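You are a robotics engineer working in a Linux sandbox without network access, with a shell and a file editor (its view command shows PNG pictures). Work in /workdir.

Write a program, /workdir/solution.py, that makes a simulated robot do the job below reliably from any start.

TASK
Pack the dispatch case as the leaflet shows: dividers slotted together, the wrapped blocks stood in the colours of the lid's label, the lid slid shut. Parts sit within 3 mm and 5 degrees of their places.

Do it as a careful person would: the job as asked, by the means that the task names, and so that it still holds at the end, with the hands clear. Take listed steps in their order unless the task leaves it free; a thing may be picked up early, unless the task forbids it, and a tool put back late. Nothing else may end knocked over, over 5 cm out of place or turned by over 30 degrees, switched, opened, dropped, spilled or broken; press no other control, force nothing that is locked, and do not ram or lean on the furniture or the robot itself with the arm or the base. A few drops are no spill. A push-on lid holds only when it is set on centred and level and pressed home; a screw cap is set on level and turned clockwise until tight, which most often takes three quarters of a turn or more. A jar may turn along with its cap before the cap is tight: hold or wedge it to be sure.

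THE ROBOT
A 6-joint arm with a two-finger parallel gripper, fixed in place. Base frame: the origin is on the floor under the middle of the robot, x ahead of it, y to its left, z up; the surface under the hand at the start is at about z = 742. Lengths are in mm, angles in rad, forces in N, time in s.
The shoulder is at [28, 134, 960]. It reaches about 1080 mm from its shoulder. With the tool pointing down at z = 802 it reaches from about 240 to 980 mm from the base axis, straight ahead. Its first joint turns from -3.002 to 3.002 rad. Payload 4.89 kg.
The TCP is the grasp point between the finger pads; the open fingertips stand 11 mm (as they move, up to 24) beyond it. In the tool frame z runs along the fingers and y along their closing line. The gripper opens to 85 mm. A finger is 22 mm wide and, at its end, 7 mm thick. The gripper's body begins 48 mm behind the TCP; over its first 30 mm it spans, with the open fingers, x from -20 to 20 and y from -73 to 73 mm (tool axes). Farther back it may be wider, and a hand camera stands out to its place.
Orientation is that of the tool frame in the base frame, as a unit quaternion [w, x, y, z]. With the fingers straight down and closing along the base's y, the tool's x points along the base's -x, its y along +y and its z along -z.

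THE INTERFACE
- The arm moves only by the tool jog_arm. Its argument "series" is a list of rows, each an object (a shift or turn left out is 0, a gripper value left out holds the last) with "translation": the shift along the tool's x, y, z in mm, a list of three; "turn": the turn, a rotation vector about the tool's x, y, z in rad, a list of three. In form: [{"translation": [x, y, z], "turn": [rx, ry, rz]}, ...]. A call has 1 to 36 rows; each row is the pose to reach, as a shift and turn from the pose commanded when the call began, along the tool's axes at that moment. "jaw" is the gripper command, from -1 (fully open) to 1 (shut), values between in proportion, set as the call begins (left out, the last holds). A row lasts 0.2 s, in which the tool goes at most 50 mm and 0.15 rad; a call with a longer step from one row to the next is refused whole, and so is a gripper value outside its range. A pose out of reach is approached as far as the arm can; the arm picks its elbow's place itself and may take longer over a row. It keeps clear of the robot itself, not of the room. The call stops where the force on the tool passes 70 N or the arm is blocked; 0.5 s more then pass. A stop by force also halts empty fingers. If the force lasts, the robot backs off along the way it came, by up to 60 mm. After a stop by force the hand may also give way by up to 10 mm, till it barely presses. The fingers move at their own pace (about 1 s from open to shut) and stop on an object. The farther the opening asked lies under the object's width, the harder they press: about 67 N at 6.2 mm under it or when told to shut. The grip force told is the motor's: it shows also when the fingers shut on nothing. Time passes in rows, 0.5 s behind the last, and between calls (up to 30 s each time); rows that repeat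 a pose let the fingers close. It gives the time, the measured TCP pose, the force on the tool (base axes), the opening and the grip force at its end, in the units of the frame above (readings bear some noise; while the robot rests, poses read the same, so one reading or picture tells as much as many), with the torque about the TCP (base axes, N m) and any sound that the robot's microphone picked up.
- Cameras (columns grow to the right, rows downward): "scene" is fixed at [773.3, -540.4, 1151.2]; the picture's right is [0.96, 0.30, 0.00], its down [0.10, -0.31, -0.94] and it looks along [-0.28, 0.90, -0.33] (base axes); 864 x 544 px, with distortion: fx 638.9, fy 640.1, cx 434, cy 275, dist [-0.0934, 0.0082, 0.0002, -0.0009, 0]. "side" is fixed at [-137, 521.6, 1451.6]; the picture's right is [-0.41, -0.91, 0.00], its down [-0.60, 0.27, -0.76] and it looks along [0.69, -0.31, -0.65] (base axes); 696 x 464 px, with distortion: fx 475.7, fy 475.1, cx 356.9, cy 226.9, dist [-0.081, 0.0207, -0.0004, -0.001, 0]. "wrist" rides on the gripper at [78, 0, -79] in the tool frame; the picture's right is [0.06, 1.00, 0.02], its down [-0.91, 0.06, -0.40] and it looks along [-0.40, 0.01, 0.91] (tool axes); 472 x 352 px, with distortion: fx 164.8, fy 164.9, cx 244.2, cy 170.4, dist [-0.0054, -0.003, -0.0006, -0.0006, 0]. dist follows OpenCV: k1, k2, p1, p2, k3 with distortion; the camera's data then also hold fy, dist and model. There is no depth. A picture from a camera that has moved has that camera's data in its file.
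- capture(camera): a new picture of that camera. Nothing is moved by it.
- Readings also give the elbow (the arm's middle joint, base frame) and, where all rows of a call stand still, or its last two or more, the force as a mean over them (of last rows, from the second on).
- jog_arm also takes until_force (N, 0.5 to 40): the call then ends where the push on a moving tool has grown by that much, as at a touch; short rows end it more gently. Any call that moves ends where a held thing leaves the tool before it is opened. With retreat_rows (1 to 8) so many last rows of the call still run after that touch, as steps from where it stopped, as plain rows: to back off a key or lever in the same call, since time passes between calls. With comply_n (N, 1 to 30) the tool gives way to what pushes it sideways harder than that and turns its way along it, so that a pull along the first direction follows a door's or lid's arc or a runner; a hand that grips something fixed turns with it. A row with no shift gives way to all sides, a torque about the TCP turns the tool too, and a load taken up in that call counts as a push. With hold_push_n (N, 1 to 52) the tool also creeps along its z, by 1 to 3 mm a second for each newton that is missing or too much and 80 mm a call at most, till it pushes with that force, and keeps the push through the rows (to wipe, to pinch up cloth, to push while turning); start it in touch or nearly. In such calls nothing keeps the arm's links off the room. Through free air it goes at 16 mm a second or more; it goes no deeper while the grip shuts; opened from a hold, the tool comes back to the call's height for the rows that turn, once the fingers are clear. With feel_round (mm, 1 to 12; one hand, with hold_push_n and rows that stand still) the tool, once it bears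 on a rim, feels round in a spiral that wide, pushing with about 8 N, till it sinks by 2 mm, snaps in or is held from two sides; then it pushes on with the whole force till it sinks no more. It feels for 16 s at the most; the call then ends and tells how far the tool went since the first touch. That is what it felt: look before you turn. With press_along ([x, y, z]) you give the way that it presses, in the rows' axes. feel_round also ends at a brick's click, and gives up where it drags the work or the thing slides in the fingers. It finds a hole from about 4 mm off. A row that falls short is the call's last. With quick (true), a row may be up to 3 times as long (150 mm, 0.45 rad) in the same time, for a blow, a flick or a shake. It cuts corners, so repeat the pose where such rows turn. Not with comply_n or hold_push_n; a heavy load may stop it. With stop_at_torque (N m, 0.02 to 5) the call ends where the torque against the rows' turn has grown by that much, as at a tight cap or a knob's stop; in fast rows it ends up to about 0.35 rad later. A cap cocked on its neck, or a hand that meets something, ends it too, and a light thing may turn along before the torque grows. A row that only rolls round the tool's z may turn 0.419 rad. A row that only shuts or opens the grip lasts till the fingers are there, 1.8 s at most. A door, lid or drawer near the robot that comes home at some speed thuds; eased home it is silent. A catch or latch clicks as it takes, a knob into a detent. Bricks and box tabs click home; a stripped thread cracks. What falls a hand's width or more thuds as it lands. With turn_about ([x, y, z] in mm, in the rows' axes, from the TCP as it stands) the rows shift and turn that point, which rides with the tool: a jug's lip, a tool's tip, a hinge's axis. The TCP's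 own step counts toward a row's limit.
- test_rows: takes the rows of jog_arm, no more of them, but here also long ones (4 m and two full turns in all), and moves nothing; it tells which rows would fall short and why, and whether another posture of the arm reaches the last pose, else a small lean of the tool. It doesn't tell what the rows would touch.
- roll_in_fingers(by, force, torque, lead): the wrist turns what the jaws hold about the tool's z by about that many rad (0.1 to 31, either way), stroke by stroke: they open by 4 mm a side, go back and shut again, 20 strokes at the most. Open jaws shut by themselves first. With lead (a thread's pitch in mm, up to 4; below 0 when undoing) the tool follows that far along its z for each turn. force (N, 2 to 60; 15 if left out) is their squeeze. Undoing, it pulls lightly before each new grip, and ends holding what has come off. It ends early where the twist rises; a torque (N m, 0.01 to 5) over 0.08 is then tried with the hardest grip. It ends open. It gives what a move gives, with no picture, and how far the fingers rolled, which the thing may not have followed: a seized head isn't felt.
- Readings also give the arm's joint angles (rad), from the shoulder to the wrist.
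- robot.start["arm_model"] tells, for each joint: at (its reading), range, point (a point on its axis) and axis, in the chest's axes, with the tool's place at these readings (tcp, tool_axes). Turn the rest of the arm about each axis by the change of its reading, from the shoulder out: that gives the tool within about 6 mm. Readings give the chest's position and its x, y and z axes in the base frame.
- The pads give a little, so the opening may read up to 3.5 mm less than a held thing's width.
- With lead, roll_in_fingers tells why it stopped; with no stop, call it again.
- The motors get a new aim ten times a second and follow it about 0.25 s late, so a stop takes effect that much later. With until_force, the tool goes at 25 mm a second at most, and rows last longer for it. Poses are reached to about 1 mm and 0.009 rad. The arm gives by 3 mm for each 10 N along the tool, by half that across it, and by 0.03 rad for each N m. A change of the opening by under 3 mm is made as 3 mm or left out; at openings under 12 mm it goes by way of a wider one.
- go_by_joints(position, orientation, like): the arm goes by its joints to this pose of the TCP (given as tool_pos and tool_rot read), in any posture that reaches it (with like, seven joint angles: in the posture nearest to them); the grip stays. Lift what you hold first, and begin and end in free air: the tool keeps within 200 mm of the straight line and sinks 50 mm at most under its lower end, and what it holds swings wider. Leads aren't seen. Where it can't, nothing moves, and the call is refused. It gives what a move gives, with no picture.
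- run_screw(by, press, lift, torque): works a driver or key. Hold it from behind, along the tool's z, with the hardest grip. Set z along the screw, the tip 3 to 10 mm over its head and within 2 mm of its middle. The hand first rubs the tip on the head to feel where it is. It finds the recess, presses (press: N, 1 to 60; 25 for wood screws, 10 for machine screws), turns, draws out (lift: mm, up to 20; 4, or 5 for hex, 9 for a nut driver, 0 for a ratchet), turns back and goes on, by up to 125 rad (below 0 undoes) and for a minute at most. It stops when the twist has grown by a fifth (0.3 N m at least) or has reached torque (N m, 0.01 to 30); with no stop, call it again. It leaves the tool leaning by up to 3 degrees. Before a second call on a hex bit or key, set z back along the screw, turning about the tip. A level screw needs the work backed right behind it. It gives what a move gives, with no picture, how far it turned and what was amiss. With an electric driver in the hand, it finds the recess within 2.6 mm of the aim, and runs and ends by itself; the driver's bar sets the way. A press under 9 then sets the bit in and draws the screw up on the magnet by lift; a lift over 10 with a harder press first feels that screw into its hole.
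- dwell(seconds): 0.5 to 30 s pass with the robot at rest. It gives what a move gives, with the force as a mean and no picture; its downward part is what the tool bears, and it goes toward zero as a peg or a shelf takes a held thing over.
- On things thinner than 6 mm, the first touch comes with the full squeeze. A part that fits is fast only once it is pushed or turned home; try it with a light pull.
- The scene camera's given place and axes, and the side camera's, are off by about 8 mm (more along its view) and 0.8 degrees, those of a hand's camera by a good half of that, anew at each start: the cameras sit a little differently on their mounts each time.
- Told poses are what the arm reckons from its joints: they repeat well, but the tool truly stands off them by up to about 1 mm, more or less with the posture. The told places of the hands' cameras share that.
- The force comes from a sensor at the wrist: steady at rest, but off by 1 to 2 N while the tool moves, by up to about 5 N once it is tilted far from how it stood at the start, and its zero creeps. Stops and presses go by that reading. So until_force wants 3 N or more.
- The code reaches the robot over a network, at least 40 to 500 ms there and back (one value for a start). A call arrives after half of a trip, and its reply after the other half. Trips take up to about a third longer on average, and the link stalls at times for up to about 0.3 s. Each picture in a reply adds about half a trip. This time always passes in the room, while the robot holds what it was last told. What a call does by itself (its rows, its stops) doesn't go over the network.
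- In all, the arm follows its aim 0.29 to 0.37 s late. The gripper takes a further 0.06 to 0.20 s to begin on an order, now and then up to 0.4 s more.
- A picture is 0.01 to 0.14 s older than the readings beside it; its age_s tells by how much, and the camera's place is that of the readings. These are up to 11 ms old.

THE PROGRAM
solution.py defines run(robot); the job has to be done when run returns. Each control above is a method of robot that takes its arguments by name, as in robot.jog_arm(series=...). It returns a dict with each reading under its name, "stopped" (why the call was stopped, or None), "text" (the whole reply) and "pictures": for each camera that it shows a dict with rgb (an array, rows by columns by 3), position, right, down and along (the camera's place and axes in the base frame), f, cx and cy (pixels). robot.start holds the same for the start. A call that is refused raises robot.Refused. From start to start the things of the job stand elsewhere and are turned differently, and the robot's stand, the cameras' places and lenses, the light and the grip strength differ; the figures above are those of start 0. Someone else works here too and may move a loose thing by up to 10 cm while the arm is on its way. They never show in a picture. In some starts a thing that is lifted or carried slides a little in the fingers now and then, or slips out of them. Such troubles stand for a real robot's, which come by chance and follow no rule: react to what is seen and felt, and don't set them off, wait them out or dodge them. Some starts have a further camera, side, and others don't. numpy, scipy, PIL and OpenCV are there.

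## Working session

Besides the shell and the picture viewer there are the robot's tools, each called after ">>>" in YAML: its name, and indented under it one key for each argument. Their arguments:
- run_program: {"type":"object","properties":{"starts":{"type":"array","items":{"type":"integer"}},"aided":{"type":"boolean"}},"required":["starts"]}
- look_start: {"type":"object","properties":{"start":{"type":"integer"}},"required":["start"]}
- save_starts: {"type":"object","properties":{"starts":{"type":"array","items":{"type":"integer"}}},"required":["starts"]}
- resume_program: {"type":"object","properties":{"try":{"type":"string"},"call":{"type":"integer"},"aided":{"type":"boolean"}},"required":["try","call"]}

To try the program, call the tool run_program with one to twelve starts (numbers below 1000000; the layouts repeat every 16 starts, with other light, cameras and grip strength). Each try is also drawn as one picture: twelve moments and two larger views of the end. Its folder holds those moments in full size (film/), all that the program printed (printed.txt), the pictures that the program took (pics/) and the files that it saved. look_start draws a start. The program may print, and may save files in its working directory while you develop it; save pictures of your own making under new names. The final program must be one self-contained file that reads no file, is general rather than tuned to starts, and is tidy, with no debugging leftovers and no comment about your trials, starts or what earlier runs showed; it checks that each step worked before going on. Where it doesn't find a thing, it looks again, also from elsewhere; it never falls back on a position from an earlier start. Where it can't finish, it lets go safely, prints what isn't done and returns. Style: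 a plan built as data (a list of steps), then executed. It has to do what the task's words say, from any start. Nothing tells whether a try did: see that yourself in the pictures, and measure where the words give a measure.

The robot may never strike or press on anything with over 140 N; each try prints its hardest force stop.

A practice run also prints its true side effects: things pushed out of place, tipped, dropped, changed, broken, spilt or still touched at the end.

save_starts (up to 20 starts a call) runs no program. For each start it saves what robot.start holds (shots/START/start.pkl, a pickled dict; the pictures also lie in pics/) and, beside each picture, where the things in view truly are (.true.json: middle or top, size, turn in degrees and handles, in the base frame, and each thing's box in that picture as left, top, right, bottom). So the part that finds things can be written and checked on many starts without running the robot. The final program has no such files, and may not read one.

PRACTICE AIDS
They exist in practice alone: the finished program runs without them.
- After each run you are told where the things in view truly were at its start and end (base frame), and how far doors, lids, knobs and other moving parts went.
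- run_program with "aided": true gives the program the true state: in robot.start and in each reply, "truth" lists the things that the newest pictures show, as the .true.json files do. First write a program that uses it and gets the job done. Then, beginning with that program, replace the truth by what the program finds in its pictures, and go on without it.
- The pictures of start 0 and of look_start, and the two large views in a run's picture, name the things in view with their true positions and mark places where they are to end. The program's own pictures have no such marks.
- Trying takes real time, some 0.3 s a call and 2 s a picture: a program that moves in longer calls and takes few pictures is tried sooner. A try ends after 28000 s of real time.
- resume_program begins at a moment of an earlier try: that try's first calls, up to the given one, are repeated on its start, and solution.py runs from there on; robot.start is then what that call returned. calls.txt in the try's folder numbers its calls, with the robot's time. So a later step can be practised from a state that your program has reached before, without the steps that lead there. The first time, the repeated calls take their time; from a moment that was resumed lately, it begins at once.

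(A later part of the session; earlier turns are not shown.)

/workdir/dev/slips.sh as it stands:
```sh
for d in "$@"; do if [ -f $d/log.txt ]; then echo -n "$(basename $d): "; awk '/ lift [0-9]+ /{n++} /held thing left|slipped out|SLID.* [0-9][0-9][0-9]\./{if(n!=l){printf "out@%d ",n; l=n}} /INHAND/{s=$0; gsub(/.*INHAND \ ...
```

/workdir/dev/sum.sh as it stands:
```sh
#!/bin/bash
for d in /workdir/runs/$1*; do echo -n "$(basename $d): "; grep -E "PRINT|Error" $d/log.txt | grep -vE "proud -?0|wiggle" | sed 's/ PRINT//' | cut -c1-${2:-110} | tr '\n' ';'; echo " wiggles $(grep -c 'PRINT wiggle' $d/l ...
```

```bash
cd /workdir && ls && wc -l src/*.py && dev/sum.sh 026 | head -80
```

```text
build.sh
dev
old
pics
runs
shots
solution.py
src
start0
  196 src/p1_arm.py
  189 src/p2_shapes.py
  326 src/p3_vision.py
  325 src/p4_bench.py
  631 src/p5_skills.py
   44 src/p6_plan.py
 1711 total
026_start37: [68] slot in long divider 2: the part has slipped out of the fingers;[178] The case is packed and shut.; wiggles 0
026_start4: [158] slot in short divider 3: the divider doesn't go in;[209] The case is packed and shut.; wiggles 13
026_start6: [153] The case is packed and shut.; wiggles 3
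026_start8: [45] slot in long divider 1: the part has slipped out of the fingers;[68] slot in long divider 1: the case is not where it was;[97] slot in long divider 1: the part has slipped out of the fingers;[237] The case is packed and shut.; wiggles 4
```

```bash
cd /workdir && dev/slips.sh runs/026* | head -40; cat src/p1_arm.py src/p2_shapes.py
```

```text
026_start37: out@2  lifts 6	026_start4:  lifts 6	026_start6:  lifts 5
026_start8: out@1 out@2  lifts 7		
"""Pack the dispatch case: slot the dividers in, stand the blocks as the lid's label shows, slide the lid shut.

Lengths are in mm, angles in rad, forces in N. A pose is a 4 x 4 matrix in the base frame.
"""
from contextlib import suppress
from dataclasses import dataclass, replace
from functools import lru_cache
from itertools import combinations, groupby, product

import cv2
import numpy as np
from scipy.ndimage import map_coordinates
from scipy.spatial.transform import Rotation

PI = np.pi
UP = np.array([0.0, 0.0, 1.0])


class Trouble(Exception):
    """A step did not go as it should; it may be tried again."""


# ---------------------------------------------------------------- poses

def wrap(angle, period=2 * PI):
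    return (angle + period / 2) % period - period / 2


def unit(angle):
    return np.array([np.cos(angle), np.sin(angle)])


def shift(x=0.0, y=0.0, z=0.0):
    pose = np.eye(4)
    pose[:3, 3] = x, y, z
    return pose


def turn(x=0.0, y=0.0, z=0.0):
    pose = np.eye(4)
    pose[:3, :3] = cv2.Rodrigues(np.array([x, y, z], float))[0]
    return pose


def inv(pose):
    out = np.eye(4)
    out[:3, :3] = pose[:3, :3].T
    out[:3, 3] = -pose[:3, :3].T @ pose[:3, 3]
    return out


def apply(pose, points):
    return np.asarray(points) @ pose[:3, :3].T + pose[:3, 3]


def rotvec(pose):
    return Rotation.from_matrix(pose[:3, :3]).as_rotvec()


def yaw_of(pose):
    """The heading of a pose's x axis, taken from its y axis so that a lean about y doesn't matter."""
    return np.arctan2(-pose[0, 1], pose[1, 1])


def up_axis(pose):
    """The one of a pose's own six axis directions that points most upward."""
    return np.sign(pose[2, :3]) * (np.arange(3) == np.abs(pose[2, :3]).argmax())


def pointing_down(x, y, z, yaw, lean=0.0):
    """A tool pose with the hand camera towards `yaw`; `lean` swings the fingers away from the camera's side."""
    return shift(x, y, z) @ turn(z=yaw) @ turn(x=PI) @ turn(y=-lean)


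# ---------------------------------------------------------------- the arm

UPPER_ARM, FOREARM, WRIST_ASIDE, WRIST_LINK, HAND_LENGTH = 425.0, 392.0, 134.0, 100.0, 242.0
ROLL_LIMIT = 2.9
FULL_OPENING, FINGER_HALF = 85.0, 11.0
LEAST_SHIFT, LEAST_TURN = 1.0, np.radians(0.5)


def fingertip(opening):
    """How far the fingertips stand beyond the TCP: they swing on links of 57.5 mm."""
    return np.sqrt(57.5 ** 2 - (opening / 2 - 5.7) ** 2) - 33.0


class Arm:
    """Moves the tool to poses in the base frame and keeps the latest readings."""

    def __init__(self, robot):
        self.robot = robot
        start = robot.start
        self.shoulder = np.add(start["chest position"], start["arm_model"]["point"][0])
        self.read(start)
        self.aim = self.pose.copy()

    def read(self, reply):
        w, x, y, z = reply["tool_rot"]
        self.pose = shift(*reply["tool_pos"])
        self.pose[:3, :3] = Rotation.from_quat([x, y, z, w]).as_matrix()
        self.opening, self.squeeze = reply["opening"], reply["gripper_force"]
        self.force = np.array(reply.get("mean force", reply["ft_force"]), float)

    def bearing(self, point):
        return np.arctan2(point[1] - self.shoulder[1], point[0] - self.shoulder[0])

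    def wrist(self, pose):
        """Where the three wrist joints lie at a tool pose, from the hand inward."""
        last = pose[:3, 3] - HAND_LENGTH * pose[:3, 2]
        x, y, _ = last - self.shoulder
        pan = np.arctan2(y, x) - np.arcsin(min(1.0, WRIST_ASIDE / np.hypot(x, y)))
        aside = np.array([-np.sin(pan), np.cos(pan), 0.0])
        link = np.cross(pose[:3, 2], aside)
        middle = last - WRIST_LINK * link / np.linalg.norm(link)
        return np.array([last, middle, middle - WRIST_ASIDE * aside])

    def posture(self, pose):
        """For a tool pose: the last joint's angle, and the reach that the arm has to spare."""
        last, middle, first = self.wrist(pose)
        x, z, link = pose[:3, 0], pose[:3, 2], last - middle
        return np.arctan2(x @ np.cross(link, z), -x @ link), UPPER_ARM + FOREARM - np.linalg.norm(first - self.shoulder)

    def reaches(self, *poses):
        return all(abs(roll) < ROLL_LIMIT and spare > 5 for roll, spare in map(self.posture, poses))

    def nearer(self, pose, by):
        return shift(*-by * unit(self.bearing(pose[:3, 3]))) @ pose

    def within_reach(self, pose, spare=5):
        """The pose, drawn towards the shoulder as far as is needed to leave that much reach to spare."""
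        for _ in range(150):
            if self.posture(pose)[1] < spare:
                pose = self.nearer(pose, 5)
        return pose

    def path(self, start, goal, step=45.0):
        """Poses `step` mm apart on the straight way to the goal, rolling the way round that the last joint allows."""
        axis = np.cross(start[:3, 2], goal[:3, 2])
        swing = axis / np.sinc(np.arctan2(np.linalg.norm(axis), start[:3, 2] @ goal[:3, 2]) / PI)
        twist = yaw_of(inv(turn(*swing) @ start) @ goal)
        before, untwisted, after = (self.posture(pose)[0] for pose in (start, goal @ turn(z=-twist), goal))
        about = after - before - wrap(untwisted - before)
        twist = about + wrap(twist - about)
        way = goal[:3, 3] - start[:3, 3]
        count = int(max(np.linalg.norm(way) / step, np.linalg.norm([twist, *swing]) / 0.145) - 1e-6) + 1
        poses = []
        for part in np.arange(1, count + 1) / count:
            pose = turn(*swing * part) @ start @ turn(z=twist * part)
            pose[:3, 3] = start[:3, 3] + way * part
            poses.append(pose)
        return poses

    def follow(self, poses, **options):
        """Goes through the poses, one row each. False if the arm stopped or fell short."""
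        for first in range(0, len(poses), 36):
            part = poses[first:first + 36]
            steps = [inv(self.aim) @ pose for pose in part]
            rows = [{"translation": s[:3, 3].tolist(), "turn": rotvec(s).tolist()} for s in steps]
            try:
                reply = self.robot.jog_arm(series=rows, **options)
            except self.robot.Refused as refusal:
                raise Trouble(f"the arm refused a move: {refusal}") from refusal
            self.read(reply)
            if reply["stopped"] or "out of reach" in reply["text"]:
                self.aim = self.pose.copy()
                return False
            self.aim = part[-1]
        return True

    def move(self, goal, step=45.0, rest=0, **options):
        """Goes straight to the goal by `step` mm a row and stands there for `rest` rows."""
        return self.follow(self.path(self.aim, goal, step) + [goal] * rest, **options)

    def move_by(self, way, **options):
        return self.move(shift(*way) @ self.aim, **options)

    def correct(self, error, **options):
        """Makes up for an error, given in the tool's frame, in whole steps of the arm. Returns the steps made."""
        shifts, turns = np.fix(error[:3, 3] / LEAST_SHIFT + 0.4 * np.sign(error[:3, 3])), rotvec(error) / LEAST_TURN
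        turns = np.fix(turns + 0.4 * np.sign(turns))
        steps = np.abs([shifts, turns]).max()
        if steps and not self.move(self.aim @ shift(*shifts * LEAST_SHIFT) @ turn(*turns * LEAST_TURN), **options):
            raise Trouble("the hand met something")
        return steps

    def jaws(self, opening):
        self.follow([self.aim], jaw=jaw_command(opening))

    def mean_squeeze(self):
        return np.mean([self.robot.dwell(seconds=0.5)["gripper_force"] for _ in range(3)] + [self.squeeze])


def jaw_command(opening):
    return float(np.clip(1 - 2 * opening / FULL_OPENING, -1, 1))


# ---------------------------------------------------------------- the parts
# Nominal sizes; all parts share one scale, which is measured. A part's origin is under its middle.
# The case's x axis points to the end where the lid enters; its green stripe is on the -y side.

PITCH, BOARD = 35.0, 6.0
CASE_X, CASE_Y, WALL = 77.5, 60.0, 10.5
FLOOR, SILL, LIP, RIM = 8.0, 68.8, 76.3, 81.3
GROOVE_HALF, GROOVE_DEPTH = 3.6, 4.8
DIVIDER_HALF = {"long": 70.7, "short": 53.2}
DIVIDER_TOP = 33.0
NOTCHES = {"long": (-1, 0, 1), "short": (-0.5, 0.5)}
NOTCH_HALF, CHAMFER = 3.2, 2.0
BLOCK_SIDE, BLOCK_TOP, BLOCK_BEVEL = 25.0, 58.0, 0.5
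LID_X, LID_Y = 71.8, 52.9
LABEL_PITCH, LABEL_CELL = np.array([33.0, 29.15]), np.array([11.87, 10.98])
KNOB_WIDTH, KNOB_TOP = 20.0, 28.0
COLUMNS, ROWS = (-1.5, -0.5, 0.5, 1.5), (1, 0, -1)
COUNTS = {"long": 2, "short": 3, "block": 12}
LEAFLET_HALF, LEAFLET_BACK, LEAFLET_TOP = 220.0, 150.0, 295.0


class Shape:
    """Points along a part's edges, each with its edge's direction, and the boxes that make up its bulk."""

    def __init__(self, edges, boxes, top):
        points, directions = [], []
        for a, b in np.array(edges, float):
            length = np.linalg.norm(b - a)
            count = max(1, int((length - 1.5) / 2.5))
            along = (np.arange(count) - (count - 1) / 2) * 2.5
            points.append((a + b) / 2 + np.outer(along, (b - a) / length))
            directions.append(np.tile((b - a) / length, (count, 1)))
        self.points, self.directions = np.vstack(points), np.vstack(directions)
        self.boxes = np.sort(np.array(boxes, float), axis=1)
        self.top = top


def rectangle(x0, x1, y0, y1, z):
    corners = [(x0, y0, z), (x1, y0, z), (x1, y1, z), (x0, y1, z)]
    return [(corners[k - 1], corners[k]) for k in range(4)]


def uprights(x, y, z0, z1):
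    return [((a, b, z0), (a, b, z1)) for a in (-x, x) for b in (-y, y)]


def block_shape():
    x, foot, top = BLOCK_SIDE / 2 - BLOCK_BEVEL, BLOCK_BEVEL, BLOCK_TOP - BLOCK_BEVEL
    edges = rectangle(-x, x, -x, x, top) + rectangle(-x, x, -x, x, foot) + uprights(x, x, foot, top)
    return Shape(edges, [((-x, -x, foot), (x, x, top))], top)


def grooved_line(half, across, grooves):
    """The inner edge of a wall seen from above, as points (along the wall, across it)."""
    deep = across + np.sign(across) * GROOVE_DEPTH
    line = [(-half, across)]
    for a, b in ((g * PITCH - GROOVE_HALF, g * PITCH + GROOVE_HALF) for g in grooves):
        line += [(a, across), (a, deep), (b, deep), (b, across)]
    return line + [(half, across)]


def case_shape():
    x, y = CASE_X - WALL, CASE_Y - WALL
    lines = [[(b, a, z) for a, b in grooved_line(y, side * x, (-0.5, 0.5))] for side, z in ((-1, RIM), (1, SILL))]
    lines += [[(CASE_X, -y, SILL), (CASE_X, y, SILL)], [(-CASE_X, -CASE_Y, RIM), (-CASE_X, CASE_Y, RIM)]]
    boxes = [((-CASE_X, -CASE_Y, 0), (-x, CASE_Y, RIM)), ((x, -CASE_Y, 0), (CASE_X, CASE_Y, SILL)),
             ((-CASE_X, -CASE_Y, 0), (CASE_X, CASE_Y, FLOOR))]
    for side in (-1, 1):
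        line = grooved_line(x, side * y, (-1, 0, 1))[:-1]
        line += [(CASE_X, side * y), (CASE_X, side * CASE_Y), (-CASE_X, side * CASE_Y)]
        lines.append([(a, b, RIM) for a, b in line])
        boxes.append(((-CASE_X, side * y, 0), (CASE_X, side * CASE_Y, RIM)))
    edges = [pair for line in lines for pair in zip(line, line[1:])]
    return Shape(edges + uprights(CASE_X, CASE_Y, 0, RIM), boxes, RIM)


def divider_shape(kind):
    """A standing divider, without its foot, which the rack may hide. The long ones have their notches up."""
    x, y, top = DIVIDER_HALF[kind], BOARD / 2, DIVIDER_TOP
    if kind == "long":
        ends = [-x] + [g * PITCH + side * (NOTCH_HALF + CHAMFER) for g in NOTCHES[kind] for side in (-1, 1)] + [x]
        edges = uprights(x, y, CHAMFER, top)
    else:
        ends, edges = [CHAMFER / 2 - x, x - CHAMFER / 2], uprights(x, y, 0, top - CHAMFER)
    edges += [edge for a, b in zip(ends[::2], ends[1::2]) for edge in rectangle(a, b, -y, y, top)]
    return Shape(edges, [((-x, -y, 0), (x, y, top))], top)


def fallen_divider_shape(kind):
    """A divider with the whole outline of both its faces."""
    x, y, top = DIVIDER_HALF[kind], BOARD / 2, DIVIDER_TOP
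    notch = [(NOTCH_HALF, top / 2), (NOTCH_HALF, top - CHAMFER), (NOTCH_HALF + CHAMFER, top)]
    outline = [(x, top), (x, CHAMFER), (x - CHAMFER, 0), (CHAMFER - x, 0), (-x, CHAMFER), (-x, top)]
    outline += [(g * PITCH + side * a, z) for g in NOTCHES[kind] for side in (-1, 1) for a, z in notch[::side]]
    faces = [[(a, side * y, z if kind == "long" else top - z) for a, z in outline] for side in (-1, 1)]
    return Shape([(face[k - 1], face[k]) for face in faces for k in range(len(face))], [((-x, -y, 0), (x, y, top))], top)


def lid_shape():
    (px, py), (cx, cy), r = LABEL_PITCH, LABEL_CELL, KNOB_WIDTH / 2 + 2
    edges = rectangle(-LID_X, LID_X, -LID_Y, LID_Y, BOARD) + rectangle(-2 * px, 2 * px, -1.5 * py, 1.5 * py, BOARD)
    for i, j in product(COLUMNS, ROWS):
        edges += rectangle(i * px - cx, i * px + cx, j * py - cy, j * py + cy, BOARD)
    return Shape(edges, [((-LID_X, -LID_Y, 0), (LID_X, LID_Y, BOARD)), ((-r, -r, 0), (r, r, KNOB_TOP))], BOARD)


def leaflet_shape():
    x, y, z = LEAFLET_HALF, LEAFLET_BACK, LEAFLET_TOP
    edges = [((-x, 0, 0), (x, 0, 0)), ((-x, 0, 0), (-x, y, z)), ((x, 0, 0), (x, y, z))]
    return Shape(edges, [((-x, y * k / 20, 0), (x, y + 20, z * (k + 1) / 20)) for k in range(22)], 0.0)


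SHAPES = {"case": case_shape(), "lid": lid_shape(), "block": block_shape(), "leaflet": leaflet_shape(),
          **{kind: divider_shape(kind) for kind in NOTCHES}}
FALLEN_SHAPES = {**SHAPES, **{kind: fallen_divider_shape(kind) for kind in NOTCHES}}


@dataclass(eq=False)
class Thing:
    kind: str
    pose: np.ndarray
    scale: float = 1.0
    score: float = 0.0
    colour: str = ""
    fallen: bool = False

    @property
    def shape(self):
        return (FALLEN_SHAPES if self.fallen else SHAPES)[self.kind]

    @property
    def middle(self):
        """The pose of the thing's middle in its own frame."""
        return shift(*self.shape.boxes[0].mean(0) * self.scale)

    @property
    def xy(self):
        return self.pose[:2, 3]

    def at(self, x=0.0, y=0.0, z=0.0):
        """The pose of a point of the thing, given in nominal sizes."""
        return self.pose @ shift(x * self.scale, y * self.scale, z * self.scale)

    def points(self, nominal):
        return apply(self.pose, np.asarray(nominal, float) * self.scale)

    def outline(self):
        return self.points(self.shape.points[::2])

    def twins(self):
        """The thing in all the poses in which it looks the same."""
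        turns = [turn(z=yaw) for yaw in np.arange(0, 2 * PI, PI / 2 if self.kind == "block" else PI)]
        if self.kind == "block":
            turns += [self.middle @ turn(x=PI) @ inv(self.middle) @ yawed for yawed in turns]
        return [self.nudged(motion) for motion in turns]

    def resting(self, up):
        """The thing set down over the origin, with its own axis `up` pointing up."""
        low, high = self.shape.boxes[0] * self.scale
        height = np.abs(up) @ (high - low) / 2 + low[2]
        pose = shift(z=height) @ turn(*np.cross(up, UP) * PI / 2) @ inv(self.middle)
        return replace(self, pose=pose, fallen=not up[2])

    def may_be(self, other):
        single = self.kind in ("case", "lid", "leaflet")
        apart = np.linalg.norm((self.pose @ self.middle - other.pose @ other.middle)[:3, 3])
        return (self.kind, self.fallen) == (other.kind, other.fallen) and (single or apart < 24)

    def moved(self, motion):
        return replace(self, pose=motion @ self.pose)

    def nudged(self, motion):
        return replace(self, pose=self.pose @ motion)

    def distances(self, points):
        """How far the points are from the thing; below 0 inside it."""
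        local, boxes = apply(inv(self.pose), points), self.shape.boxes[:, :, None] * self.scale
        out = np.maximum(boxes[:, 0] - local, local - boxes[:, 1])
        return (np.linalg.norm(np.maximum(out, 0), axis=2) + np.minimum(out.max(2), 0)).min(0)

    def hides(self, eye, points, margin=-0.3):
        """Which of the points the thing covers, seen from `eye`."""
        eye, points = (apply(inv(self.pose), p) / self.scale for p in (eye, points))
        boxes = self.shape.boxes + np.array([[-margin], [margin]])
        hits = (boxes[:, :, None] - eye) / (points - eye + 1e-9)
        enter, leave = hits.min(1).max(2), hits.max(1).min(2)
        return ((enter < leave) & (enter < 1) & (leave > 0)).any(0)
```

```bash
cd /workdir && cat src/p3_vision.py
```

```text
# ---------------------------------------------------------------- pictures

def hand_hulls(opening):
    """The hand as convex solids in the tool frame, each given by its corners."""
    half, tip = opening / 2, fingertip(opening)
    sections = [[(11, half, tip), (11, half + 7, tip), (8, half + 14, tip - 8), (11, half, tip - 46),
                 (8, half + 15, tip - 46)],
                [(14, half, tip - 40), (14, half + 35, tip - 46), (14, 72, -62), (14, 75, -85), (20, 4, -85),
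                 (20, half, tip - 60)],
                [(20, 0, -48), (20, 20, -48), (38, 0, -85), (38, 45, -85)]]
    return [np.array([(a * x, b * y, z) for x, y, z in section for a in (-1, 1)])
            for section in sections for b in (-1, 1)]


@lru_cache
def hand_points(opening):
    """Points all over the hand, its camera and the wrist, in the tool frame."""
    boxes = [((20, 100), (-25, 25), (-115, -70)), ((-62, -30), (-25, 25), (-120, -73)), ((-45, 45), (-45, 45), (-300, -120))]
    hulls = hand_hulls(opening) + [np.array(list(product(*box))) for box in boxes]
    lines = [np.linspace(a, b, 5) for hull in hulls for a, b in combinations(hull, 2)]
    return np.unique(np.vstack(lines).round(1), axis=0)


def told_pose(picture):
    pose = shift(*picture["position"])
    pose[:3, :3] = Rotation.from_matrix(np.array([picture["right"], picture["down"], picture["along"]]).T).as_matrix()
    return pose


class View:
    """A picture of the hand camera. `bracket` is its told pose on the tool; `mount`, shared by all views, corrects it."""

    def __init__(self, picture, bracket, mount, opening):
        self.told, self.mount = told_pose(picture), mount
        self.tool = self.told @ inv(bracket)
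        self.focal = np.array([picture["f"], picture.get("fy", picture["f"])])
        self.centre = np.array([picture["cx"], picture["cy"]])
        self.dist = np.array(picture.get("dist", np.zeros(5)), float)
        self.rgb = np.asarray(picture["rgb"], np.float32)
        self.covers, self.ground = [], np.zeros(3)
        hand = np.zeros(self.rgb.shape[:2], np.uint8)
        for hull in hand_hulls(opening):
            local = apply(inv(self.pose) @ self.tool, hull)
            corners = local[:, :2] / np.maximum(local[:, 2:], 3.0) * self.focal + self.centre
            cv2.fillConvexPoly(hand, cv2.convexHull(corners.round().astype(np.int32)), 1)
        self.free = cv2.dilate(hand, np.ones((7, 7), np.uint8)) == 0
        self.free[:3] = self.free[-3:] = self.free[:, :3] = self.free[:, -3:] = False

    @property
    def pose(self):
        return self.told @ self.mount

    def pixels(self, local):
        """Where points given in the camera's frame fall in the picture."""
        depth = np.maximum(local[..., 2], np.hypot(local[..., 0], local[..., 1]) / 2.6 + 1e-6)
        x, y = local[..., 0] / depth, local[..., 1] / depth
        k1, k2, p1, p2, k3 = self.dist
        r2 = x * x + y * y
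        radial = 1 + r2 * (k1 + r2 * (k2 + r2 * k3))
        u = x * radial + 2 * p1 * x * y + p2 * (r2 + 2 * x * x)
        v = y * radial + 2 * p2 * x * y + p1 * (r2 + 2 * y * y)
        return np.stack([u, v], -1) * self.focal + self.centre

    def shows(self, local):
        """Pixels of points in the camera's frame, and which of them are in the picture and clear of the hand."""
        uv = self.pixels(local)
        rows, columns = self.free.shape
        seen = self.free[np.clip(uv[..., 1] + 0.5, 0, rows - 1).astype(int),
                         np.clip(uv[..., 0] + 0.5, 0, columns - 1).astype(int)]
        return uv, seen & (np.hypot(local[..., 0], local[..., 1]) < 1.7 * local[..., 2])

    def colours(self, points):
        """The colours at points in the base frame (an array of rows by columns), and which points are seen."""
        uv, seen = self.shows(apply(inv(self.pose), points))
        return cv2.remap(self.rgb, uv.astype(np.float32), None, cv2.INTER_LINEAR, None, cv2.BORDER_REPLICATE), seen

    def tones(self, points):
        """Like `colours`, but as logarithms and against the colour of the bench top."""
        colours, seen = self.colours(points)
        return np.log(colours + 10) - self.ground, seen

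    def balance(self, ground, z):
        """Takes the commonest colour near `ground` for that of the bench top: the exposure varies."""
        self.ground = ground
        tones, seen = self.tones(plane_grid(self.pose[:2, 3], 300, z, 6))
        tones, mode = np.vstack([tones[seen], np.zeros((20, 3))]), np.zeros(3)
        for _ in range(8):
            off = tones - mode
            weights = np.exp(-0.5 * ((off - 0.7 * off.mean(1, keepdims=True)) ** 2).sum(1) / 0.06 ** 2)
            mode = weights @ tones / weights.sum()
        self.ground = ground + mode

    def smooth(self, uv):
        return np.stack([map_coordinates(self.rgb[..., c], [uv[..., 1], uv[..., 0]], order=3, prefilter=False,
                                         mode="nearest") for c in range(3)], -1)

    def edges_near(self, uv, normals, reach):
        """For each pixel the offset along its normal to the likeliest edge within reach, and that edge's contrast."""
        steps = np.arange(-reach - 1, reach + 1.01, 0.5)
        at, aside = uv[:, None] + normals[:, None] * steps[:, None], normals[:, None, ::-1] * (0.5, -0.5)
        left, right = self.smooth(at + aside), self.smooth(at - aside)
        profile = (left + right) / 2
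        slope = np.linalg.norm(profile[:, 2:] - profile[:, :-2], axis=2)
        before, here, after = slope[:, :-2], slope[:, 1:-1], slope[:, 2:]
        offsets = steps[2:-2] + 0.25 * (after - before) / np.maximum(2 * here - before - after, 1e-6)
        askew = np.linalg.norm(left - right, axis=2)[:, 2:-2]
        contrast = np.sqrt(np.maximum(0, here ** 2 - 4 * askew ** 2)) / (1.5 + 0.025 * profile[:, 2:-2].mean(2))
        contrast *= (here >= before) & (here > after)
        best = (contrast / (contrast + 3) * np.exp(-0.5 * (steps[2:-2] / reach) ** 2)).argmax(1)
        rows = np.arange(len(uv))
        return np.clip(offsets[rows, best], -reach, reach), contrast[rows, best]


# ---------------------------------------------------------------- fitting shapes to pictures

class Match:
    """The edges found in one view near those that a thing would show."""

    def __init__(self, view, thing, camera, reach):
        points = thing.points(thing.shape.points)
        local = apply(inv(camera), points)
        uv, seen = view.shows(local)
        along = view.pixels(local + thing.shape.directions @ (inv(camera) @ thing.pose)[:3, :3].T) - uv
        length = np.linalg.norm(along, axis=1)
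        seen &= ~thing.hides(camera[:3, 3], points) & (length > 0.1)
        for cover in view.covers:
            if not cover.may_be(thing):
                seen &= ~cover.hides(camera[:3, 3], points, 2.0)
        self.view, self.nominal = view, thing.shape.points[seen]
        self.normals = along[seen, ::-1] * (1, -1) / length[seen, None]
        self.offsets, contrast = view.edges_near(uv[seen], self.normals, reach)
        self.found = uv[seen] + self.normals * self.offsets[:, None]
        self.share = np.minimum(1.0, length[seen] / 0.6)
        self.weights = self.share * contrast ** 2 / (contrast ** 2 + 1)

    def misses(self, thing, camera):
        uv = self.view.pixels(apply(inv(camera) @ thing.pose, self.nominal * thing.scale))
        return ((uv - self.found) * self.normals).sum(1)


def fit(views, arrange, spread, reaches):
    """Finds the parameters with which things best lie on the edges in the views.

    `arrange(x)` gives a (thing, camera pose) for each view; `spread` is how far each parameter may be from 0.
    Returns the parameters and the share of the things' edges that the views bear out.
    """
    spread = np.array(spread, float)
    x = np.zeros(len(spread))
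    for reach in reaches:
        matches = [Match(view, *placed, reach) for view, placed in zip(views, arrange(x))]
        weights = np.concatenate([m.weights for m in matches])

        def misses(at):
            return np.concatenate([m.misses(*placed) for m, placed in zip(matches, arrange(at))])

        start = misses(x)
        slopes = np.array([(misses(x + d) - start) / 1e-3 for d in np.diag(spread) * 1e-3]).T
        change = np.zeros(len(x))
        for width in reach * np.array([1.0, 0.5, 0.3, 0.25, 0.25]):
            trust = 4 * weights / (1 + ((start + slopes @ change) / width) ** 2)
            normal = slopes.T @ (slopes * trust[:, None]) + np.eye(len(x))
            change = -np.linalg.solve(normal, slopes.T @ (trust * start) + x / spread)
        x = x + change * spread
    borne = weights * np.exp(-0.5 * (misses(x) / 0.7) ** 2)
    return x, borne.sum() / (sum(m.share.sum() for m in matches) + 5)


def settle(thing, views, spread=(6, 6, 0, 0, 0, 0.15, 0), reaches=(4, 2.5, 1.5), pivot=np.eye(4)):
    """The thing, fitted to the views. `spread` frees its x, y, z, its turns about them at `pivot`, and its scale."""
    spread = np.array(spread, float)
    free = spread > 0

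    def placed(x):
        d = np.zeros(7)
        d[free] = x
        pose = thing.pose @ pivot @ shift(*d[:3]) @ turn(*d[3:6]) @ inv(pivot)
        return replace(thing, pose=pose, scale=thing.scale + d[6])

    cameras = [view.pose for view in views]
    x, score = fit(views, lambda x: product([placed(x)], cameras), spread[free], reaches)
    return replace(placed(x), score=score)


def best_fit(guesses, views, *how):
    return max((settle(guess, views, *how) for guess in guesses), key=lambda thing: thing.score, default=None)


def calibrate(mount, sightings, reaches):
    """Fits the camera's mount, the bench's height, the scale and the things' places to (thing, view) pairs."""
    things = list({id(thing): thing for thing, _ in sightings}.values())

    def mounted(x):
        return mount @ shift(*x[:3]) @ turn(*x[3:6])

    def placed(x):
        return [replace(thing, pose=thing.pose @ shift(a, b, x[6]) @ turn(z=c), scale=thing.scale + x[7])
                for thing, (a, b, c) in zip(things, x[8:].reshape(-1, 3))]

    def arrange(x):
        moved, correction = placed(x), mounted(x)
        return [(moved[things.index(thing)], view.told @ correction) for thing, view in sightings]

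    spread = [4, 4, 4, 0.01, 0.01, 0.01, 10, 0.03] + [10, 10, 0.05] * len(things)
    x, score = fit([view for _, view in sightings], arrange, spread, reaches)
    for thing, moved in zip(things, placed(x)):
        thing.pose, thing.scale = moved.pose, moved.scale
    mount[:] = mounted(x)
    return score


def plane_grid(middle, radius, z, cell):
    ticks = np.arange(-int(radius / cell), int(radius / cell) + 1) * cell
    x, y = np.meshgrid(middle[0] + ticks, middle[1] + ticks)
    return np.dstack([x, y, np.full_like(x, z)])


def edge_field(views, grid, cover):
    """The edges that the views agree on in a level plane, as complex numbers of twice the edge normal's angle."""
    total, count = np.zeros(grid.shape[:2], np.complex64), np.zeros(grid.shape[:2], np.float32)
    for view in views:
        colours, seen = view.colours(grid)
        if cover:
            seen &= ~cover.hides(view.pose[:3, 3], grid.reshape(-1, 3), 2.0).reshape(seen.shape)
        seen = cv2.erode(seen.astype(np.uint8), np.ones((3, 3), np.uint8))
        way = grid - view.pose[:3, 3]
        weight = seen * np.minimum(1.0, 300 ** 2 * np.abs(way[..., 2]) / np.linalg.norm(way, axis=2) ** 3)
        tones = cv2.GaussianBlur(np.log(colours + 30), (0, 0), 0.6)
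        dx, dy = cv2.Scharr(tones, -1, 1, 0) / 32, cv2.Scharr(tones, -1, 0, 1) / 32
        energy = cv2.dilate((dx * dx + dy * dy).sum(2), np.ones((3, 3), np.uint8))
        total += weight * ((dx + 1j * dy) ** 2).sum(2) / (energy + 0.035 ** 2)
        count += weight
    return total / np.maximum(count + 0.1, 0.3)


def candidates(model, views, middle, radius, z, count, cell=2.0, period=PI, cover=None):
    """The places within `radius` of `middle` where the top face of the model, set down at height z, fits best."""
    points = model.points(model.shape.points)
    top = points[:, 2].max() if model.fallen else model.shape.top * model.scale
    on_top = np.isclose(points[:, 2], top)
    points = points[on_top] @ (1, 1j, 0) / cell
    normals = -(model.shape.directions[on_top] @ model.pose[:3, :3].T @ (1, 1j, 0)) ** 2
    size = int(np.abs(points).max()) + 2
    grid = plane_grid(middle, radius + size * cell, z + top, cell)
    edges = edge_field(views, grid, cover)
    planes = [np.ascontiguousarray(part, np.float32) for part in (edges.real, edges.imag)]
    best, best_yaw = np.full(edges.shape, -1.0, np.float32), np.zeros(edges.shape)
    for yaw in np.linspace(0, period, int(period * size / 1.6), endpoint=False):
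        at = points * np.exp(1j * yaw) + size * (1 + 1j)
        kernel = np.zeros((2 * size + 1,) * 2, complex)
        np.add.at(kernel, (at.imag.round().astype(int), at.real.round().astype(int)), normals * np.exp(2j * yaw))
        score = sum(cv2.filter2D(plane, -1, np.float32(part / len(points)), borderType=cv2.BORDER_CONSTANT)
                    for plane, part in zip(planes, (kernel.real, kernel.imag)))
        best_yaw[score > best] = yaw
        best = np.maximum(best, score)
    best[np.linalg.norm(grid[..., :2] - middle, axis=2) > radius] = -1
    found = []
    while len(found) < count and best.max() > 0.05:
        at = np.unravel_index(best.argmax(), best.shape)
        found.append(replace(model.moved(shift(*grid[at][:2], z) @ turn(z=best_yaw[at])), score=float(best[at])))
        cv2.circle(best, (int(at[1]), int(at[0])), 7, -1, -1)
    return found


# ---------------------------------------------------------------- colours
# Each colour as its red and its red over blue, both against the bench top, and how far each may be off.

TONES = {
    "label": {"copper": (0.4, 1.15, 0.9, 0.9), "silver": (0.26, 0.0, 0.8, 0.5), "dark": (-0.45, 0.39, 0.7, 0.6)},
    "block": {"copper": (-0.33, 1.95, 0.8, 1.2), "silver": (-0.3, 0.04, 0.8, 0.45), "dark": (-1.02, 1.08, 0.8, 1.2)},
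    "long": {"cream": (0.5, 0.33, 0.55, 0.42)},
    "short": {"brown": (-0.1, 0.56, 0.75, 0.38)},
    "leaflet": {"white": (0.5, 0.1, 0.42, 0.4)},
}
SWATCHES = {
    "block": list(product((-6, 0, 6), (-6, 0, 6), range(9, 55, 9))),
    "long": [(x, 0, 31.5) for x in (-60, -55, -50, -22, -17, -12, 12, 17, 22, 50, 55, 60)],
    "short": [(x, 0, 31.5) for x in range(-44, 45, 8)],
    "leaflet": [(x, 0.5 * z, z) for x in range(-180, 181, 20) for z in (6, 18)],
}
FACE_SWATCH = list(product((-44, -26, -9, 9, 26, 44), (0,), (8, 16, 25)))


def tone_at(points, views, glare=0):
    """The red and the red over blue that the views show at the points, of which `glare` percent may look too pale."""
    red, _, blue = np.vstack([tones[seen] for tones, seen in (view.tones(points[None]) for view in views)]).T
    if not len(red):
        return np.full(2, np.inf)
    return np.array([np.percentile(red, 50 - glare / 2), np.percentile(red - blue, 50 + glare / 2)])


def tone_of(thing, views):
    swatch = FACE_SWATCH if thing.fallen and thing.kind in NOTCHES else SWATCHES[thing.kind]
    return tone_at(thing.points(swatch), views, 50 if thing.kind == "block" else 0)


def colour_name(tone, palette):
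    """The colour of the palette that a tone is nearest to; empty if it is near none."""
    off = {name: np.linalg.norm((tone - known[:2]) / known[2:]) for name, known in palette.items()}
    return min(off, key=off.get) if min(off.values()) < 1 else ""


def read_label(lid, views):
    """The colour that the lid's label shows for each cell."""
    label = {}
    for column, row in product(COLUMNS, ROWS):
        x, y = LABEL_PITCH * (column, row)
        swatch = lid.points([(x + np.sign(x) * a, y + b, BOARD) for a in (3, 7) for b in (-5, 0, 5)])
        label[column, row] = colour_name(tone_at(swatch, views), TONES["label"])
    return label


def relief(views, grid, cover):
    """How high whatever stands on each point of the bench may be, going by where the views show the bare top."""
    heights, standing = np.zeros(grid.shape[:2]), np.ones(grid.shape[:2], bool)
    for level in range(0, 150, 10):
        looks = bare = 0
        for view in views:
            tones, seen = view.tones(grid + level * UP)
            seen[standing & seen] = ~cover.hides(view.pose[:3, 3], grid[standing & seen] + level * UP, 3.0)
            shade = tones.mean(2)
            tint = np.linalg.norm(tones - shade[..., None], axis=2)
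            looks, bare = looks + seen, bare + (seen & (tint < 0.09) & (-0.45 < shade) & (shade < 0.2))
        standing &= bare <= 0.25 * looks
        heights[standing] = level + 10
    return heights
```

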